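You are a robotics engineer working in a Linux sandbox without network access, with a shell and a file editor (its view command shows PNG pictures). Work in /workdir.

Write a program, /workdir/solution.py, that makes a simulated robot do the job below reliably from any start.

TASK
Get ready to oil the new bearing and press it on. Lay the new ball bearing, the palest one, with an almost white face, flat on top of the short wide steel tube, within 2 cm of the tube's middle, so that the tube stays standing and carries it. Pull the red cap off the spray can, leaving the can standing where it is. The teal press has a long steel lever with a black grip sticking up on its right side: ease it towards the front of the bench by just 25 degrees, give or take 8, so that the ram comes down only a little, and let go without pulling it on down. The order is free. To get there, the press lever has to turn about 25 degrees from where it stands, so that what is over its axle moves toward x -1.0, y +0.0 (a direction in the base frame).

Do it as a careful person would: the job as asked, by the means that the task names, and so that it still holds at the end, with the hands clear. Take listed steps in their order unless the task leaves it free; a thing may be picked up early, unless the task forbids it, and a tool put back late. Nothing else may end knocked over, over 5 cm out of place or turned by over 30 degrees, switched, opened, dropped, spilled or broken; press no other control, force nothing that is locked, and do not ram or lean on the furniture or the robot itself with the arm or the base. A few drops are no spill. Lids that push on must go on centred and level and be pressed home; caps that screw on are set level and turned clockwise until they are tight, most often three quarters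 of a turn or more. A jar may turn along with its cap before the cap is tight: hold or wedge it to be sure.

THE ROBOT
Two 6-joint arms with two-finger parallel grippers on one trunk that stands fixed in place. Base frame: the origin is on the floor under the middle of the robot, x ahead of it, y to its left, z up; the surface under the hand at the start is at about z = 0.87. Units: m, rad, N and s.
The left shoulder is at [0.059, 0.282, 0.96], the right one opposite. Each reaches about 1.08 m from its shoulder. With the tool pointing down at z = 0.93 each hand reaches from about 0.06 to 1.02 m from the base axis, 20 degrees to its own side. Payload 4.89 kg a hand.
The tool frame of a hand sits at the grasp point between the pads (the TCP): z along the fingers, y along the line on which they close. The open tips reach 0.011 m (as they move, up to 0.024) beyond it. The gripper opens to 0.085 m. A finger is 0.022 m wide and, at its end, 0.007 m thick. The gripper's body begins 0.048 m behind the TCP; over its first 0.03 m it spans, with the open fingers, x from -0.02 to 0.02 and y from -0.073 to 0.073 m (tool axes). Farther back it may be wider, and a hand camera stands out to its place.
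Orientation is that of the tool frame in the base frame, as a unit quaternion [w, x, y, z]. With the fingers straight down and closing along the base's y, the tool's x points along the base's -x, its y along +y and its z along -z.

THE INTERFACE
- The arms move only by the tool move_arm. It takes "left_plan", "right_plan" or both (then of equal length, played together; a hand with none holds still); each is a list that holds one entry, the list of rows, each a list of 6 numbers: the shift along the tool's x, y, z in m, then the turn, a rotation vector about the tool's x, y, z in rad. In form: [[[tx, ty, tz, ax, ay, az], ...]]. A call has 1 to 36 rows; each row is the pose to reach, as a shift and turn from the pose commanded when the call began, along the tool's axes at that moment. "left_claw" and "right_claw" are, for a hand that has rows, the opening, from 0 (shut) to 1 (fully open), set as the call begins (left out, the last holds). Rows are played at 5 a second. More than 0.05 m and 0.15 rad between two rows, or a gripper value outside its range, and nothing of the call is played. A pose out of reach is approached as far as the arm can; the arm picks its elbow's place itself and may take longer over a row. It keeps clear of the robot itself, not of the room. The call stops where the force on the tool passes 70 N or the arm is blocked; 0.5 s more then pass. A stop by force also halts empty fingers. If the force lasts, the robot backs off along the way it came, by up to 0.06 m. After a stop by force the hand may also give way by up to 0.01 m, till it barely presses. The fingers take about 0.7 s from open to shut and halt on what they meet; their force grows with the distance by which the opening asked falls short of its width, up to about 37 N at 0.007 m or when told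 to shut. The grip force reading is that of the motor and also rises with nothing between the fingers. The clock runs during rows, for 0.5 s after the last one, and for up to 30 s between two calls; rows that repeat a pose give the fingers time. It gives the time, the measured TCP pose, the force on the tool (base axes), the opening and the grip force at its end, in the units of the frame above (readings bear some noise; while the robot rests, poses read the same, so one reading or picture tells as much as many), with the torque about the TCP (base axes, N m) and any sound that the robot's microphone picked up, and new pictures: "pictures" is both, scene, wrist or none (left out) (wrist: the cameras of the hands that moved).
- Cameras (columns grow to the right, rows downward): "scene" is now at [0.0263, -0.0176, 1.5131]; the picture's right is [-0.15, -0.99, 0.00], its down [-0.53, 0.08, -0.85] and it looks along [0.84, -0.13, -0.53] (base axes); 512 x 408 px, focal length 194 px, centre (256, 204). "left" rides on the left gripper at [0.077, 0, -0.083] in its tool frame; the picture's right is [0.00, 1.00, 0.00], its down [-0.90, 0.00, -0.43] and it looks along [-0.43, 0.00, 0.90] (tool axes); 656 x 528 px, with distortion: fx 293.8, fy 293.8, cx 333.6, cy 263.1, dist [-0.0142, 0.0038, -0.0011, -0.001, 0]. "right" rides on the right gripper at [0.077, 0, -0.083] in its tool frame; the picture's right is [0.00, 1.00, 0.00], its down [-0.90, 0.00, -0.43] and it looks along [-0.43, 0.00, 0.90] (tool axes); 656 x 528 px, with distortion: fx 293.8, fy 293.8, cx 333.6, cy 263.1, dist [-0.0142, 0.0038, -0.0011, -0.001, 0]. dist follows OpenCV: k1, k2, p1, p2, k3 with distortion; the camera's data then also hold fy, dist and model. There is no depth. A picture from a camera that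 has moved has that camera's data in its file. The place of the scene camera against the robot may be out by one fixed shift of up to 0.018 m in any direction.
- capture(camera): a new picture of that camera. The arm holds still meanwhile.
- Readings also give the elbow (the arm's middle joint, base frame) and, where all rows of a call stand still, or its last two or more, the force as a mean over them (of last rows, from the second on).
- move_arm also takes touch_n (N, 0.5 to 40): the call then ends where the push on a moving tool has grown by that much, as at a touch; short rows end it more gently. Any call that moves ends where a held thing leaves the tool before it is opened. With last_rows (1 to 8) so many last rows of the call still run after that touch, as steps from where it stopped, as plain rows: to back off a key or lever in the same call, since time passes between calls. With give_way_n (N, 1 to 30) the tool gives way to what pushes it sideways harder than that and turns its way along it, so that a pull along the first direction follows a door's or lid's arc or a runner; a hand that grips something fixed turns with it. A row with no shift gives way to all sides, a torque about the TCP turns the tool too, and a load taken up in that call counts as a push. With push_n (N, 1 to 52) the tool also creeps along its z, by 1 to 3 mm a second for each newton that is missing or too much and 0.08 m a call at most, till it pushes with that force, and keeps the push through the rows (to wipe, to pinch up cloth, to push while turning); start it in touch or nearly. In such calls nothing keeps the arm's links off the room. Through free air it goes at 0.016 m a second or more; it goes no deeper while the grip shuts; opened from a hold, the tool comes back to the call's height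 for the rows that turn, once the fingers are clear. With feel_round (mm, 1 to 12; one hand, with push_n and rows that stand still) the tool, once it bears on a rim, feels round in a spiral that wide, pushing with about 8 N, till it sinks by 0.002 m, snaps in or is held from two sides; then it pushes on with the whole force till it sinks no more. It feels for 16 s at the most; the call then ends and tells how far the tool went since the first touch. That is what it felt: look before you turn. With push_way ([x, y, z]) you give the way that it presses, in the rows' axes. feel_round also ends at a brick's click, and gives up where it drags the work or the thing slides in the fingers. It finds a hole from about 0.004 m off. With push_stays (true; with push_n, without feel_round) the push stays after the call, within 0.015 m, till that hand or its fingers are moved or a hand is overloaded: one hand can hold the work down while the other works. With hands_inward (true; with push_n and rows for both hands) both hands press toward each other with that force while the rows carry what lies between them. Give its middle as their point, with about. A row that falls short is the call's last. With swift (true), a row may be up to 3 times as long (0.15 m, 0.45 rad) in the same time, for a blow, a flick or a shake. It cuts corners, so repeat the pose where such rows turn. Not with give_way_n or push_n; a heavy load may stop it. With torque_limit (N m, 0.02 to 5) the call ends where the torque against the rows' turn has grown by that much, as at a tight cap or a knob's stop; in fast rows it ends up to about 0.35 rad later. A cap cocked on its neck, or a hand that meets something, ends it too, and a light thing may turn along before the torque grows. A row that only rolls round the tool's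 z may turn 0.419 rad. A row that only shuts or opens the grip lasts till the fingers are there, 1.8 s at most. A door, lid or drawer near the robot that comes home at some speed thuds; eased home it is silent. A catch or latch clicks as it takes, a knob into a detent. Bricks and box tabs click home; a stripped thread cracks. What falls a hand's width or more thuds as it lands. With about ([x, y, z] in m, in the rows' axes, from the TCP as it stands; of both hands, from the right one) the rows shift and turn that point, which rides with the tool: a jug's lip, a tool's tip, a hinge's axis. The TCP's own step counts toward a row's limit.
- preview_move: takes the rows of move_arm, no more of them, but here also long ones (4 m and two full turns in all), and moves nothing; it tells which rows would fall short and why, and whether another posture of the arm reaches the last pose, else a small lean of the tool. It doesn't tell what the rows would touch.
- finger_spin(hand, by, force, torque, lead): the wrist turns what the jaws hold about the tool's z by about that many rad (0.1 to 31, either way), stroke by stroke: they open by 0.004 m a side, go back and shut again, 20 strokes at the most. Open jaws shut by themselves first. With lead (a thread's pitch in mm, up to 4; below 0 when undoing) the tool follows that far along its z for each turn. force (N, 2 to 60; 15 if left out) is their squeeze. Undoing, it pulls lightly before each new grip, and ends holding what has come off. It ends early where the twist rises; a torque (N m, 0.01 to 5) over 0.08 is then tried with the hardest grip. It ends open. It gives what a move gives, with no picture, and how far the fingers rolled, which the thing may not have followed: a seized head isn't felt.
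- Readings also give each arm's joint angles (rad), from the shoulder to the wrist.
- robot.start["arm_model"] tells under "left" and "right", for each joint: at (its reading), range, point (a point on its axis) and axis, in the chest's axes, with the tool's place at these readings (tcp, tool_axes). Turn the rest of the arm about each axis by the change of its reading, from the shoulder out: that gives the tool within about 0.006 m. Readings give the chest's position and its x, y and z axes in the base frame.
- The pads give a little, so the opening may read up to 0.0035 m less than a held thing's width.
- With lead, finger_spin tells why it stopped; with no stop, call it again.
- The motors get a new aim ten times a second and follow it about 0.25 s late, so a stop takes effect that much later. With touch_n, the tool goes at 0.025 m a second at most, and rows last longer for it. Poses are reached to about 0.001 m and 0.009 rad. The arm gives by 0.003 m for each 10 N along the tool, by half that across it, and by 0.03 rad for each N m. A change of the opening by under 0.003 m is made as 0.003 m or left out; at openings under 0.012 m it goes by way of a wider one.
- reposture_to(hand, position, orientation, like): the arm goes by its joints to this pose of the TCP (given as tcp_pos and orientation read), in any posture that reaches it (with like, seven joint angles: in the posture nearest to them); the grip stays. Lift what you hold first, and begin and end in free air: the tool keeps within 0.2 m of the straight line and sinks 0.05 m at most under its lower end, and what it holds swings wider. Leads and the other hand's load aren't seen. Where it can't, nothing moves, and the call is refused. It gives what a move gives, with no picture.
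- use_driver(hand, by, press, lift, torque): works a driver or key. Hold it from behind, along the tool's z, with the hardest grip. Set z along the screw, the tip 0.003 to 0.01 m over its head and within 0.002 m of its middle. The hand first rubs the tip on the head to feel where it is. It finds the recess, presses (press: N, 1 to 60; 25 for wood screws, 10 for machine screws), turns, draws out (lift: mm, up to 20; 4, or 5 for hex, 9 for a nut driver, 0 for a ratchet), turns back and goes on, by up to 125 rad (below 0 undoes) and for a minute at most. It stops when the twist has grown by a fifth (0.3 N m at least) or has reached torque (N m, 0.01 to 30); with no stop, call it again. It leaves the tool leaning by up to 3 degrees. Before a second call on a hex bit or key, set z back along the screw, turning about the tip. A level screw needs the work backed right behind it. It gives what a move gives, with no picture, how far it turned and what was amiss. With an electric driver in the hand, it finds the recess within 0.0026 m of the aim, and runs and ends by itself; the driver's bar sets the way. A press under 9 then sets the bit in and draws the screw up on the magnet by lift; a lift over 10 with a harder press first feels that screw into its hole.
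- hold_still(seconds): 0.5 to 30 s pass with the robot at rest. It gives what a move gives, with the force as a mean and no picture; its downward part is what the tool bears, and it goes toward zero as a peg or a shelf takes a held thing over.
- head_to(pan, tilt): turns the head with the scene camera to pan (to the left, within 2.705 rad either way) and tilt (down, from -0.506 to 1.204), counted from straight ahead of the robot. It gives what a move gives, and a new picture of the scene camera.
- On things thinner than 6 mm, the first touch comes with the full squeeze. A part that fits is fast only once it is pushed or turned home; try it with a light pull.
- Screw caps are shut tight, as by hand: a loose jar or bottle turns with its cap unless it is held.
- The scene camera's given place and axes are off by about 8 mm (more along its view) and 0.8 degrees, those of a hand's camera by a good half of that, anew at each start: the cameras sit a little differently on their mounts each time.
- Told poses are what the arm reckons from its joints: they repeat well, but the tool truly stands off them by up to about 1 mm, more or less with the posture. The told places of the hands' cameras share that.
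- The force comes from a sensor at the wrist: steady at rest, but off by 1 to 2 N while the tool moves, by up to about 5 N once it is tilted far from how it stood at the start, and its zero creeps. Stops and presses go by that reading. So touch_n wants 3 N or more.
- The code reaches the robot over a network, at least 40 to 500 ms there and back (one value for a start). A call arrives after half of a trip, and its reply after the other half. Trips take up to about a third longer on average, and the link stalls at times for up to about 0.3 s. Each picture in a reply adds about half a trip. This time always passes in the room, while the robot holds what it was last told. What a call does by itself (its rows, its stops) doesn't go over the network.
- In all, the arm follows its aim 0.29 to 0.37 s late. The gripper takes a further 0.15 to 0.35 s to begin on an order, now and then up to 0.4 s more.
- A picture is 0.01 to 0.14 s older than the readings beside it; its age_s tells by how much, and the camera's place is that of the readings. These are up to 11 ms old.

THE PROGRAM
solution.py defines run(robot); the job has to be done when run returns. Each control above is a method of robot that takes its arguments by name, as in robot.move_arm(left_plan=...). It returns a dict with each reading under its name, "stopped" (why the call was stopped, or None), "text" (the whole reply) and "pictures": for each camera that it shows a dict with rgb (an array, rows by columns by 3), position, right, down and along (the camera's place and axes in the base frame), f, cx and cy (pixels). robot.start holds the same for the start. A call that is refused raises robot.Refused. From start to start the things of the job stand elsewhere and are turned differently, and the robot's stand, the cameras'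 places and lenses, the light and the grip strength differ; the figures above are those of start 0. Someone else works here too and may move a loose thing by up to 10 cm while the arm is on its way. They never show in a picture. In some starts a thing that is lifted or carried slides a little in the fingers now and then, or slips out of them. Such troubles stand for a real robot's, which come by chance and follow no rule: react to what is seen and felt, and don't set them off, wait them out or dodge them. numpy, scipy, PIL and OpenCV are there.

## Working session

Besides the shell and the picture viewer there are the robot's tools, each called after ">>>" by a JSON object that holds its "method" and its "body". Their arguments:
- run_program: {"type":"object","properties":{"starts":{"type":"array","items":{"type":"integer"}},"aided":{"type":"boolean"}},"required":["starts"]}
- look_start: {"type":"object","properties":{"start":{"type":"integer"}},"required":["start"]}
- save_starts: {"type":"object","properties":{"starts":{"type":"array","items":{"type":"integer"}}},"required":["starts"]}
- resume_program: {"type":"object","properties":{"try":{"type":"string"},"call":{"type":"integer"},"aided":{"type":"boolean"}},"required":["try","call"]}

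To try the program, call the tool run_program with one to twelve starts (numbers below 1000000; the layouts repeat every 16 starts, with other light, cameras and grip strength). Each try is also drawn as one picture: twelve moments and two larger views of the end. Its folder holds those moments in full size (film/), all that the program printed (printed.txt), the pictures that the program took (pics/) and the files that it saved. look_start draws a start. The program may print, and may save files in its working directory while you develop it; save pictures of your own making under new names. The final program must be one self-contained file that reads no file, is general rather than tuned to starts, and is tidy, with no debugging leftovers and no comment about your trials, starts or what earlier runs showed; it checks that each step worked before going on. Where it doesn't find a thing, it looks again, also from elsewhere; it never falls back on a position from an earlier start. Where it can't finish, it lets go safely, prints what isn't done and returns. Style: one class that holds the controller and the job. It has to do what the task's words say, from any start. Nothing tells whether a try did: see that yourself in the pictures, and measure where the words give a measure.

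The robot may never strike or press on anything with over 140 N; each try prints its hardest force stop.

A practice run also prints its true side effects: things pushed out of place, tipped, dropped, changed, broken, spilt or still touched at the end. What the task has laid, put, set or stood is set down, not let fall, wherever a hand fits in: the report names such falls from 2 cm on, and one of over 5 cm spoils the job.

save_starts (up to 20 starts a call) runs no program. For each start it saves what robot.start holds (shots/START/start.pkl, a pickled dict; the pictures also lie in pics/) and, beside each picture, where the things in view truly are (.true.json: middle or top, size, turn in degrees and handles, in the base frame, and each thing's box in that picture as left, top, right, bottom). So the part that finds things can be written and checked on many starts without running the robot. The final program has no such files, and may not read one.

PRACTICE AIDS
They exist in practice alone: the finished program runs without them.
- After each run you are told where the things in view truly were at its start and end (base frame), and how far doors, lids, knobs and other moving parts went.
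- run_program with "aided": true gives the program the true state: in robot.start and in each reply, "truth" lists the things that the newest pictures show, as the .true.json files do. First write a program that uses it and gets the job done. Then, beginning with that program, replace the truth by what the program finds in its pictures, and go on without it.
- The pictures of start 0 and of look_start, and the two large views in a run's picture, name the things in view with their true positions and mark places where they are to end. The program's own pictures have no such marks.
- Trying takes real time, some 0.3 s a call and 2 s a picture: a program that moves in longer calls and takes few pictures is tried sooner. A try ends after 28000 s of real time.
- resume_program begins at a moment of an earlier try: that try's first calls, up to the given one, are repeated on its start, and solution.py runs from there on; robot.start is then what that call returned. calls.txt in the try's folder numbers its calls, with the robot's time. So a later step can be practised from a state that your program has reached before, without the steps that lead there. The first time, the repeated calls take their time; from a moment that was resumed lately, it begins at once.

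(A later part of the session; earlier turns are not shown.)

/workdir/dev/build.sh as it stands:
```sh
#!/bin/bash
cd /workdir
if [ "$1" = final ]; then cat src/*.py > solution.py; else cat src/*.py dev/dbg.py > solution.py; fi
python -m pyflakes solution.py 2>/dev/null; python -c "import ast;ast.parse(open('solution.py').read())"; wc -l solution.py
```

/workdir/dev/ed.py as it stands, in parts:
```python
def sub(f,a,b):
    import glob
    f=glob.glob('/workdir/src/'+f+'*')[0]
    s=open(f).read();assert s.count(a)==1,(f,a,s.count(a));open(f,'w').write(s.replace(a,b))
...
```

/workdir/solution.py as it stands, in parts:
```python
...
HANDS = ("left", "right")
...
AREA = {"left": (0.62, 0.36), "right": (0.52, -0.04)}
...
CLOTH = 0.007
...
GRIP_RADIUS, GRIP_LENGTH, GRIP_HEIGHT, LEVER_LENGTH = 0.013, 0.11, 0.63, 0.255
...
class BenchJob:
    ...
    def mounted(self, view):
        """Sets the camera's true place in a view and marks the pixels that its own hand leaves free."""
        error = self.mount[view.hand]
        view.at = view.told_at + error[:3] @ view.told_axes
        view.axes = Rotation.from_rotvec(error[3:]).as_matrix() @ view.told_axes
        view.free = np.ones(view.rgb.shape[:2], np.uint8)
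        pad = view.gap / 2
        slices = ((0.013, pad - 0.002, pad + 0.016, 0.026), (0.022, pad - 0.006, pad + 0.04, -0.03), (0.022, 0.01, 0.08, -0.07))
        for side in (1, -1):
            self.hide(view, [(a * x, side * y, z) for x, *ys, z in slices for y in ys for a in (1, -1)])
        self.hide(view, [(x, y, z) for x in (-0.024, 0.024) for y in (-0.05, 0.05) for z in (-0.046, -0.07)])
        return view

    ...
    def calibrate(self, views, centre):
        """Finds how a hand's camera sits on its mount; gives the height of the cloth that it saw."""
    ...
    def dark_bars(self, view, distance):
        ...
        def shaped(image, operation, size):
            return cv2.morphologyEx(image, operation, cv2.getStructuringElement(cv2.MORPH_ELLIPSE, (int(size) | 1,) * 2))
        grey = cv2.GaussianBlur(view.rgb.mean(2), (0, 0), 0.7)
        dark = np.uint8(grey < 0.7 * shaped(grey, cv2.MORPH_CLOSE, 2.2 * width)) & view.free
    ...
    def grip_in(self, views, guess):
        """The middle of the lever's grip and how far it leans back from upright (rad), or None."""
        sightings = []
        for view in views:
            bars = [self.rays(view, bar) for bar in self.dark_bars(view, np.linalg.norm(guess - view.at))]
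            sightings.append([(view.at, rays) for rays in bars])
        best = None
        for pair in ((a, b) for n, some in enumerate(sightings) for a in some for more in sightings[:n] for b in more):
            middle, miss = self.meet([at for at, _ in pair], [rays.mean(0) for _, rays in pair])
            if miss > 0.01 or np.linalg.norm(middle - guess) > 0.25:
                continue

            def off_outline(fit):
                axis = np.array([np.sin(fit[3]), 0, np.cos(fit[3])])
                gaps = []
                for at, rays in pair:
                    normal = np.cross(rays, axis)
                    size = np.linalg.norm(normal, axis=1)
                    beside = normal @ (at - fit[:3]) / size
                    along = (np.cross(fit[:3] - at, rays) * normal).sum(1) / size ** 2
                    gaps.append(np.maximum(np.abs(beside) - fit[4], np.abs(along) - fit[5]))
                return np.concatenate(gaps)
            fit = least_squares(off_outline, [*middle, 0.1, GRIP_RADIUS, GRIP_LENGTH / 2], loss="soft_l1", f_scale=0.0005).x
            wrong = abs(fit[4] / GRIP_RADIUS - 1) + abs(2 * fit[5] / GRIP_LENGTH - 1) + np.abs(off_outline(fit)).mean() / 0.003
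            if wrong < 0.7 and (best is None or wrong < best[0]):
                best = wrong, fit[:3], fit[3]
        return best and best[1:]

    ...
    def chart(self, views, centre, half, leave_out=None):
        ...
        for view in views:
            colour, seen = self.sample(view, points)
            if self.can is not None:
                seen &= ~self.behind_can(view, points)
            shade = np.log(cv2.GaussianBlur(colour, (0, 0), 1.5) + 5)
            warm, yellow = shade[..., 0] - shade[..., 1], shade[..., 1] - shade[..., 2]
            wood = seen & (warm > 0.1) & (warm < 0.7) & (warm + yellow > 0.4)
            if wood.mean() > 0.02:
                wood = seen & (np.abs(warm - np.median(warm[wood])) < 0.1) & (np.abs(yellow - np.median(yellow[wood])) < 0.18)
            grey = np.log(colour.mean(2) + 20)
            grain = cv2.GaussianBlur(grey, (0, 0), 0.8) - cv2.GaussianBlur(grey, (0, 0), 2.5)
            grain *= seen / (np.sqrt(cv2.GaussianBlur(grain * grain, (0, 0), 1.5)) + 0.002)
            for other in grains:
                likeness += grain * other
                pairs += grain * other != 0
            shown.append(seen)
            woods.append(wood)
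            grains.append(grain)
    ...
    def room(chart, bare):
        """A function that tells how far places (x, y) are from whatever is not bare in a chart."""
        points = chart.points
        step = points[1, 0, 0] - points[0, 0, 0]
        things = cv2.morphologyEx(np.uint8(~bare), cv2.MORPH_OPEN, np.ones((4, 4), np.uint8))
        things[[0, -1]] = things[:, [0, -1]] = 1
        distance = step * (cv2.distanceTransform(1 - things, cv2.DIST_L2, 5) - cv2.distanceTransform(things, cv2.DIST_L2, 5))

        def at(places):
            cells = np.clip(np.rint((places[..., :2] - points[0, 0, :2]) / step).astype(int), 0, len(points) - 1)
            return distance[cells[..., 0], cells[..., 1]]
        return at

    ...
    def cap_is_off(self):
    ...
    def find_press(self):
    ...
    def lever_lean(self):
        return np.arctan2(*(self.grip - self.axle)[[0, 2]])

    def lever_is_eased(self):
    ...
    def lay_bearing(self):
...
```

```bash
cd /workdir; cat src/50_job.py
```

```text
    # ------------------------------------------------------------------ the job

    def run(self):
        steps = (("pulling the cap off the can", self.cap_is_off, self.pull_cap),
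                 ("easing the press lever", self.lever_is_eased, self.ease_lever),
                 ("laying the bearing on the tube", self.bearing_is_laid, self.lay_bearing))
        ready = any(self.guarded(self.set_up_cameras) for _ in range(2))
        undone = [name for name, check, act in steps if not (ready and self.carry_out(check, act))]
        print("Not done: " + "; ".join(undone) if undone else "All three steps are done.")

    def carry_out(self, check, act):
        """Looks whether a step is done and works on it until it is, or the attempts are used up."""
        for attempt in range(ATTEMPTS + 1):
            if self.guarded(lambda: check() or (attempt < ATTEMPTS and act())):
                return True
        return False

    def guarded(self, work):
        """Runs a piece of work and gives its result. Whatever came of it, each hand gets two tries to park."""
        result = None
        parking = [partial(self.withdraw, hand) for hand in ("right", "right", "left", "left")]
        for part in (work, *parking):
            try:
                result = part() or result
            except (RuntimeError, self.robot.Refused) as trouble:
                print(f"At {self.reading['time']:.0f} s: {trouble}.")
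        return result

    def set_up_cameras(self):
        """Looks at the cloth from several sides with both hands to learn how their cameras sit."""
        sway = 0.03 * (len(self.views["left"]) > 1)
        for slant in SLANTS:
            self.move({hand: [self.aimed(np.r_[AREA[hand], self.bench], *slant, distance + sway)]
                       for hand, distance in zip(HANDS, (0.36, 0.42))})
            for hand in HANDS:
                self.views[hand].append(self.look(hand))
        self.bench = np.mean([self.calibrate(self.views[hand], np.add(AREA[hand], (0.04, 0))) for hand in HANDS]) - CLOTH
        return True

    def posts(self):
        """The things of the job that stand on the bench, as upright posts (x, y, top, radius)."""
        posts = []
        if self.can is not None and self.cap_pulled:
            posts += [(*self.can[:2], self.can[2] - CAP_HEIGHT + 0.008, CAN_RADIUS),
                      (*self.can[:2], self.can[2] - CAN_HEIGHT + NOZZLE_HEIGHT, 0.016)]
        elif self.can is not None:
            posts.append((*self.can, CAN_RADIUS))
        if self.loose_cap is not None:
            posts.append((*self.loose_cap, CAN_RADIUS))
        return posts

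    def tube_posts(self):
        return [] if self.tube is None else [(*self.tube, TUBE_RADIUS)]

    def tube_in(self, views, centre):
        """Whether some views show the bare top of the wide tube; notes where it is."""
        tubes = self.rings(views, centre, 0.35, self.bench + TUBE_HEIGHT + CLOTH / 2, TUBE)
        if tubes:
            self.tube = tubes[0].top
        return bool(tubes)

    # ------------------------------------------------------------------ the cap

    def cap_is_off(self):
        for views, centre in self.search("right", FRONT, self.bench + CAN_HEIGHT):
            self.tube_in(views, centre)
            caps = self.rings(views, centre, 0.3, self.bench + CAN_HEIGHT + CLOTH / 2, CAP)
            if caps:
                self.can, self.cap_pulled, self.loose_cap = caps[0].top, False, None
                return False
            if self.cap_pulled and self.redness(views, self.can - 0.015 * UP) < 0.5:
                caps = self.rings(views, centre, 0.35, self.bench + CAP_HEIGHT + CLOTH / 2, CAP)
                if caps:
                    self.loose_cap = caps[0].top
                return True
        raise RuntimeError("the spray can is not to be seen")

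    def pull_cap(self):
        """The left hand holds the can from the side while the right pulls the cap off and stands it aside."""
        chart = self.chart(self.views["right"], self.can, 0.33)
        yaw = self.hold_can() + 180
        on_cap = np.r_[self.can - 0.018 * UP, yaw, 0]
        way = self.way_for_cap(on_cap, chart)
        self.go("right", self.shifted(on_cap, 0.05 * UP))
        if self.go("right", on_cap, touch_n=5):
            raise RuntimeError("the fingers met something on their way round the cap")
        self.grasp("right", 2 * CAN_RADIUS, "cap")
        at_rest = self.force("left")
        self.go("right", self.shifted(on_cap, 0.018 * UP), step=0.002)
        if self.force("left")[2] - at_rest[2] > 7:
            self.go("right", on_cap, step=0.003, touch_n=25)
            raise RuntimeError("the cap has not come loose")
        if abs(self.gap("right") - 2 * CAN_RADIUS) > 0.008:
            raise RuntimeError("the fingers slid off the cap")
        self.carrying["right"] = self.cap_pulled = True
        try:
            self.go("right", *way, step=0.02)
            self.set_down("right")
            self.loose_cap = self.place("right")[:3] + 0.018 * UP
        finally:
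            self.feel("left", self.shifted(self.place("left"), -0.015 * UP), 3)

    def hold_can(self):
        """Takes the can with the left hand, watching it with the right camera on the way. Gives the hand's yaw."""
        def approach(yaw):
            back = -self.axes((yaw, 90))[:, 2]
            waist = self.can - (CAP_HEIGHT + 0.038) * UP
            return [np.r_[waist + distance * back + height * UP, yaw, 65]
                    for distance, height in ((0.18, 0.16), (0.12, 0.03), (0.07, 0), (0.005, 0))]

        def cost(yaw):
            room = self.clearance(self.path(approach(yaw), 0.02), self.tube_posts(), FULL_GAP)
            return abs(yaw + 110) / 10000 - min(room, 0.03)
        yaw = min(range(-135, -84, 5), key=cost)
        self.go("right", np.r_[self.can + 0.1 * UP, yaw + 180, 0])
        for stage in range(4):
            self.can = self.confirm(self.look("right"), CAP, self.can, 0.03 if stage < 2 else 0.01)
            if self.go("left", approach(yaw)[stage], **({"touch_n": 5} if stage == 3 else {})):
                raise RuntimeError("the fingers met something on their way round the can")
        self.grasp("left", 2 * CAN_RADIUS, "can")
        self.can = self.confirm(self.look("right"), CAP, self.can, 0.01)
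        return yaw

    def way_for_cap(self, on_cap, chart):
        """Spots that take the cap up off the can and down to just over a free, level place."""
        places = chart.points[::10, ::10].reshape(-1, 3)[:, :2]
        on_wood, on_cloth, free = (self.room(chart, mask)(places) for mask in (chart.wood, chart.cloth, chart.bare))
        away = np.linalg.norm(places - self.can[:2], axis=1)
        cost = away + 6 * np.maximum(0.085 - free, 0) + 6 * np.maximum(0.045 - np.maximum(on_wood, on_cloth), 0)
        if self.tube is not None:
            cost += 4 * np.maximum(0.15 - np.linalg.norm(places - self.tube[:2], axis=1), 0)
        centres, radii = self.balls(self.place("left"), self.gap("left"))
        posts = self.tube_posts() + [(x, y, z + r, r + 0.02) for (x, y, z), r in zip(centres, radii)]
        posts.append((*self.can[:2], self.can[2] - CAN_HEIGHT + NOZZLE_HEIGHT, CAN_RADIUS))
        lifted = self.shifted(on_cap, 0.055 * UP)
        for number in np.argsort(np.where(away > 0.13, cost, np.inf))[:400]:
            aside = self.shifted(lifted, np.r_[places[number] - lifted[:2], 0] * 0.125 / away[number])
            over = np.r_[places[number], self.bench + CAP_HEIGHT + 0.01, on_cap[3:]]
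            descent = self.path([aside, over, self.shifted(over, -0.028 * UP)], 0.02)
            if self.clearance(descent, posts, FULL_GAP, CAN_RADIUS + 0.01) > 0.015:
                return lifted, aside, over
        raise RuntimeError("there is no free place for the cap")

    # ------------------------------------------------------------------ the lever

    def find_press(self):
        views = []
        for yaw in (-8, -35, 20):
            views += self.look_from("right", [(0.52, y, self.bench + 0.43, yaw, 55) for y in (-0.42, -0.14)])
            column = self.teal_column(views)
            if column is not None:
                return column
        raise RuntimeError("the press is not to be seen")

    def lever_lean(self):
        return np.arctan2(*(self.grip - self.axle)[[0, 2]])

    def lever_is_eased(self):
        guess = self.find_press() + (self.bench + GRIP_HEIGHT) * UP if self.grip is None else self.grip
        views = []
        for yaws, distance in (((0, -24), 0.33), ((-36, -12), 0.38), ((6, -18), 0.27)):
            views += self.look_from("right", [self.aimed(guess, yaw, 72, distance) for yaw in yaws])
            found = self.grip_in(views, guess)
            if found:
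                break
        else:
            raise RuntimeError("the lever's grip is not to be seen")
        self.grip, lean = found
        if self.axle is None:
            self.axle = self.grip - LEVER_LENGTH * np.array([np.sin(lean), 0, np.cos(lean)])
            self.lever_goal = lean - LEVER_TURN
        return abs(self.lever_lean() - self.lever_goal) < np.radians(4)

    def ease_lever(self):
        """Takes the grip from the front and leads it along its arc."""
        at_grip = np.r_[self.grip, 0, 90]
        self.go("right", self.shifted(at_grip, (-0.16, 0, 0)), right_claw=0.7)
        self.go("right", self.shifted(at_grip, (-0.05, 0, 0)))
        if self.go("right", at_grip, touch_n=8):
            raise RuntimeError("the fingers met something on their way round the lever's grip")
        self.grasp("right", 2 * GRIP_RADIUS, "lever's grip")
        leans = np.linspace(self.lever_lean(), self.lever_goal, 6)[1:]
        arc = [self.axle + LEVER_LENGTH * np.array([np.sin(lean), 0, np.cos(lean)]) for lean in leans]
        self.go("right", *[np.r_[point, 0, 90] for point in arc], step=0.006)
        self.grip = arc[-1]
        self.fingers("right", 0.065)

    # ------------------------------------------------------------------ the bearing

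    def bearing_is_laid(self):
        """Looks for the tube: True if it carries a bearing, False if it is bare."""
        for views, centre in self.search("left", FRONT if self.tube is None else self.tube, self.bench + TUBE_HEIGHT):
            if self.tube is not None:
                for bearing in self.rings(views, self.tube, 0.06, self.tube[2] + BEARING_HEIGHT, BEARING):
                    if np.linalg.norm(bearing.top - BEARING_HEIGHT * UP - self.tube) < TUBE_RADIUS + 0.004:
                        return True
            if self.tube_in(views, centre):
                return False
        raise RuntimeError("the wide tube is not to be seen")

    def find_new_bearing(self):
        """The top of the palest bearing on the bench. Looks from other places while the choice is not clear."""
        for tries, (views, centre) in enumerate(self.search("left", self.bearing_lead, self.bench)):
            rings = self.rings(views, centre, 0.25, self.bench + BEARING_HEIGHT + CLOTH / 2, BEARING)
            tops = [ring.top for ring in rings if all(np.linalg.norm(ring.top - old) > 0.02 for old in self.old_bearings)]
            shades = [self.paleness(views, top) for top in tops]
            leads = [min((np.nansum(shade - other) for other in shades if other is not shade),
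                         default=len(self.old_bearings)) for shade in shades]
            if tops and (max(leads) > 0.3 or tries > 1):
                self.bearing_lead = tops.pop(int(np.argmax(leads)))
                self.old_bearings += tops
                return self.bearing_lead
        raise RuntimeError("the new bearing is not to be seen")

    def pick_bearing(self, top, handy_yaw):
        """Takes the bearing by its outer ring, as low as the fingers can go."""
        chart = self.chart(self.views["left"], top, 0.15, top)
        floor_room, head_room = self.room(chart, chart.bare), self.room(chart, chart.low)

        def free(yaw):
            return self.clearance(np.r_[top + 0.01 * UP, yaw, 0][None], self.posts() + self.tube_posts(), PICK_GAP)

        def cost(yaw):
            to_camera, across, _ = self.axes((yaw, 0)).T
            tips = floor_room(top + np.outer((-0.034, 0.034), across)).min()
            knuckles = head_room(top + np.outer((-0.062, 0.062), across)).min()
            sight = head_room(top + 0.035 * to_camera)
            comfort = min(tips, 0.018) + 0.3 * (min(knuckles, 0.025) + min(sight, 0.015)) + 5 * min(free(yaw), 0.02)
            return self.overturned(np.r_[top, yaw, 0][None]) + abs(yaw - handy_yaw) / 30000 - comfort
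        yaw = min(YAWS, key=cost)
        if free(yaw) < -0.01:
            raise RuntimeError("there is no room for the hand round the bearing")
        self.go("left", np.r_[top[:2], self.bench + OVERHEAD, yaw, 0], settle=0, left_claw=PICK_GAP / FULL_GAP)
        for height, reach in ((0.09, 0.02), (0.035, 0.008)):
            self.go("left", np.r_[top + height * UP, yaw, 0])
            top = self.confirm(self.look("left"), BEARING, top, reach)
        ground = np.r_[top + (PICK_REACH - BEARING_HEIGHT) * UP, yaw, 0]
        self.go("left", self.shifted(ground, 0.018 * UP), settle=1)
        self.feel("left", self.shifted(ground, -0.008 * UP), 4)
        if self.place("left")[2] > ground[2] + 0.004:
            raise RuntimeError("a finger came down on something beside the bearing")
        self.go("left", np.r_[top[:2], self.place("left")[2] + 0.0035, yaw, 0], settle=1)
        self.grasp("left", 2 * BEARING_RADIUS, "bearing")
        self.carrying["left"] = True

    def bearing_in_hand(self, view):
        """Where the middle of the held bearing's lower face is from the TCP. Hides the bearing in the view."""
        position, axes = view.tool
        score, top = self.circles_near(view, position + HOLD_DEPTH * axes[:, 2], BEARING_RADIUS, 0.012)
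        if score < 0.6:
            raise RuntimeError("the bearing does not lie level in the fingers")
        turn = np.linspace(0, 2 * np.pi, 16)
        rim = (BEARING_RADIUS + 0.002) * np.stack([np.cos(turn), np.sin(turn), 0 * turn], -1)
        self.hide(view, np.r_[top + rim - position, top + rim - BEARING_HEIGHT * UP - position] @ axes)
        return top - BEARING_HEIGHT * UP - position

    def way_to_tube(self, start, chart):
        """Spots that take the bearing from a spot to a place beside the tube from where that is seen.

        From a low start the way winds over open bench, close above it; failing that it leads over everything.
        """
        posts, level = self.posts(), self.tube[2] + 0.055
        here = np.r_[start[:2], level, start[3:]]
        high = (self.bench + OVERHEAD - level) * UP
        nodes = chart.points[::10, ::10].reshape(-1, 3).copy()
        leeway = np.minimum(np.linalg.norm((nodes - self.tube)[:, :2], axis=1) - 0.13,
                            self.room(chart, chart.low)(nodes) - 0.035)
        nodes[:, 2] = level - np.clip(2 * leeway, 0, 0.04)
        front_edge = chart.points[chart.wood.mean(1) > 0.15][:, 0, 0].min(initial=here[0])
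        hazard = (np.maximum(0.06 - self.room(chart, chart.bare)(nodes), 0)
                  + 4 * np.maximum(front_edge + 0.1 - nodes[:, 0], 0))
        tree = KDTree(nodes[:, :2])
        links, first = tree.sparse_distance_matrix(tree, 0.035, output_type="coo_matrix"), tree.query(here[:2])[1]

        def squeeze(paths):
            free = self.clearance(paths, posts, PICK_GAP, BEARING_RADIUS)
            return 30 * np.maximum(0.03 - free, 0) + 10 * self.overturned(paths)
        options = []
        for yaw in YAWS:
            turned, over = np.r_[here[:3], yaw, 0], np.r_[self.tube[:2], level, yaw, 0]
            spots = np.c_[nodes, np.tile((yaw, 0), (len(nodes), 1))]
            tolls = 1 + 30 * hazard + 20 * squeeze(spots[:, None])
            costs, before = dijkstra(links.multiply(tolls), indices=first, return_predecessors=True)
            for offset in ((-0.05, 0, 0), (0, 0.075, 0), (0, -0.075, 0)):
                beside = self.shifted(over, self.axes(over) @ offset)
                landing = self.path([beside, over, self.shifted(over, -0.03 * UP)], 0.02)
                way = [tree.query(beside[:2])[1]]
                effort = abs(yaw - here[3]) / 1000 + 2 * squeeze(landing) + 5 * hazard[way[0]]
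                options.append((effort + 3, [self.shifted(here, high), self.shifted(beside, high), beside]))
                if start[2] < level + 0.01:
                    effort += costs[way[0]] + squeeze(self.path([here, turned], 0.02))
                    while way[0] != first:
                        way.insert(0, before[way[0]])
                    rise = [here, turned] if abs(yaw - here[3]) > 5 else [spots[first]]
                    options.append((effort, [*rise, *self.evened([rise[-1], *spots[way[1:-1]], beside], 0.04)]))
        return min(options, key=lambda option: option[0])[1]

    def bring_bearing(self, chart):
        """Carries the bearing to the tube, following that if it was moved. Gives the spot to let go at."""
        lost = False
        for _ in range(3):
            if lost:
                self.go("left", self.shifted(self.place("left"), 0.16 * UP))
                for views, centre in self.search("left", self.tube, self.tube[2]):
                    if self.tube_in(views, centre):
                        break
            self.go("left", *self.way_to_tube(self.place("left"), chart), step=0.042, settle=1)
            view = self.look("left")
            hang = self.bearing_in_hand(view)
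            score, top = self.ring_near(view, self.tube, TUBE, 0.13)
            lost = score < TUBE.least
            if not lost:
                moved, self.tube = np.linalg.norm(top - self.tube), top
                if moved < 0.012:
                    return np.r_[top - hang, self.place("left")[3], 0]
        raise RuntimeError("the tube does not stay where it is")

    def lay_bearing(self):
        tube_views = self.views["left"]
        top = self.find_new_bearing()
        chart = self.chart(tube_views + self.views["left"], (top + self.tube) / 2, 0.42, top)
        self.pick_bearing(top, self.way_to_tube(np.r_[top, 20, 0], chart)[-1][3])
        try:
            resting = self.bring_bearing(chart)
            self.go("left", self.shifted(resting, 0.013 * UP), step=0.02, settle=1)
            if not self.feel("left", self.shifted(resting, -0.01 * UP), 3):
                raise RuntimeError("the bearing did not come to rest on the tube")
            self.release("left")
        finally:
            self.bearing_lead = self.place("left")[:3]


def run(robot):
    BenchJob(robot).run()
```

```bash
cd /workdir; awk 'length>120{print FILENAME": "FNR": "length}' src/*.py; cat dev/ed.py; python -m pyflakes --version; python - <<'E'
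import re,ast
s=''.join(open(f).read() for f in sorted(__import__('glob').glob('src/*.py')))
t=ast.parse(s)
names=[n.name for n in ast.walk(t) if isinstance(n,ast.FunctionDef)]
for n in names:
    if len(re.findall(r'\b'+n+r'\b',s))<2: print('unused def',n)
for n in set(re.findall(r'\b[A-Z][A-Z_]{2,}\b',s)):
    if len(re.findall(r'\b'+n+r'\b',s))<2: print('once',n)
E
```

```text
src/20_cams.py: 40: 128
src/35_press.py: 29: 121
src/35_press.py: 62: 124
src/35_press.py: 63: 127
src/37_room.py: 19: 126
src/37_room.py: 66: 125
src/50_job.py: 37: 121
src/50_job.py: 205: 122
def sub(f,a,b):
    import glob
    f=glob.glob('/workdir/src/'+f+'*')[0]
    s=open(f).read();assert s.count(a)==1,(f,a,s.count(a));open(f,'w').write(s.replace(a,b))
def between(f,a,b,new):
    import glob
    f=glob.glob('/workdir/src/'+f+'*')[0]
    s=open(f).read();i=s.index(a);j=s.index(b,i);open(f,'w').write(s[:i]+new+s[j:])
unused def __init__
once INTER_NEAREST
once RETR_EXTERNAL
once INTER_LINEAR
once TM_CCOEFF_NORMED
once CHAIN_APPROX_NONE
once MORPH_ELLIPSE
once TM_CCORR
once WARP_INVERSE_MAP
once BORDER_CONSTANT
python3.13: No module named pyflakes
```

```bash
cd /workdir/dev; python - <<'E'
from ed import *
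sub('20','''        slices = ((0.013, pad - 0.002, pad + 0.016, 0.026), (0.022, pad - 0.006, pad + 0.04, -0.03), (0.022, 0.01, 0.08, -0.07))
''','''        slices = ((0.013, pad - 0.002, pad + 0.016, 0.026), (0.022, pad - 0.006, pad + 0.04, -0.03),
                  (0.022, 0.01, 0.08, -0.07))  # through a finger: half width, inner and outer y, z
''')
sub('35','''            return cv2.morphologyEx(image, operation, cv2.getStructuringElement(cv2.MORPH_ELLIPSE, (int(size) | 1,) * 2))
''','''            disc = cv2.getStructuringElement(cv2.MORPH_ELLIPSE, (int(size) | 1,) * 2)
            return cv2.morphologyEx(image, operation, disc)
''')
sub('35','''            fit = least_squares(off_outline, [*middle, 0.1, GRIP_RADIUS, GRIP_LENGTH / 2], loss="soft_l1", f_scale=0.0005).x
            wrong = abs(fit[4] / GRIP_RADIUS - 1) + abs(2 * fit[5] / GRIP_LENGTH - 1) + np.abs(off_outline(fit)).mean() / 0.003
''','''            size = np.array([GRIP_RADIUS, GRIP_LENGTH / 2])
            fit = least_squares(off_outline, [*middle, 0.1, *size], loss="soft_l1", f_scale=0.0005).x
            wrong = np.abs(fit[4:] / size - 1).sum() + np.abs(off_outline(fit)).mean() / 0.003
''')
sub('35','''                    size = np.linalg.norm(normal, axis=1)
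                    beside = normal @ (at - fit[:3]) / size
                    along = (np.cross(fit[:3] - at, rays) * normal).sum(1) / size ** 2
''','''                    sine = np.linalg.norm(normal, axis=1)
                    beside = normal @ (at - fit[:3]) / sine
                    along = (np.cross(fit[:3] - at, rays) * normal).sum(1) / sine ** 2
''')
sub('37','''                wood = seen & (np.abs(warm - np.median(warm[wood])) < 0.1) & (np.abs(yellow - np.median(yellow[wood])) < 0.18)
''','''                warm, yellow = warm - np.median(warm[wood]), yellow - np.median(yellow[wood])
                wood = seen & (np.abs(warm) < 0.1) & (np.abs(yellow) < 0.18)
''')
sub('37','''        distance = step * (cv2.distanceTransform(1 - things, cv2.DIST_L2, 5) - cv2.distanceTransform(things, cv2.DIST_L2, 5))
''','''        outside, inside = (cv2.distanceTransform(mask, cv2.DIST_L2, 5) for mask in (1 - things, things))
        distance = step * (outside - inside)
''')
sub('50','''        self.bench = np.mean([self.calibrate(self.views[hand], np.add(AREA[hand], (0.04, 0))) for hand in HANDS]) - CLOTH
''','''        heights = [self.calibrate(self.views[hand], np.add(AREA[hand], (0.04, 0))) for hand in HANDS]
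        self.bench = np.mean(heights) - CLOTH
''')
sub('50','''            tops = [ring.top for ring in rings if all(np.linalg.norm(ring.top - old) > 0.02 for old in self.old_bearings)]
''','''            tops = [ring.top for ring in rings
                    if all(np.linalg.norm(ring.top - old) > 0.02 for old in self.old_bearings)]
''')
sub('50','''    def find_press(self):
''','''    def find_press(self):
        """Where the press stands. The hand looks from the left, which keeps its shoulder clear of the bench."""
''')
sub('50','''    def lever_lean(self):
''','''    def lever_lean(self):
        """How far the lever leans back from upright (rad)."""
''')
sub('50','''    def lever_is_eased(self):
''','''    def lever_is_eased(self):
        """Looks for the lever's grip; the first sight of it sets the goal. True if it stands at that goal."""
''')
sub('50','''    def cap_is_off(self):
''','''    def cap_is_off(self):
        """Looks for the can: False if it wears its cap, True if its top is bare."""
''')
sub('50','''    def lay_bearing(self):
''','''    def lay_bearing(self):
        """Takes the new bearing to the tube and lowers it until the tube carries it."""
''')
E
cd ..; awk 'length>120{print FILENAME": "FNR": "length}' src/*.py; dev/build.sh final; tail -5 solution.py; cp solution.py dev/final_v1.py; md5sum solution.py
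```

```text
956 solution.py
            self.bearing_lead = self.place("left")[:3]


def run(robot):
    BenchJob(robot).run()
03a0be25943621c8bdb0dbfb853397c1  solution.py
```

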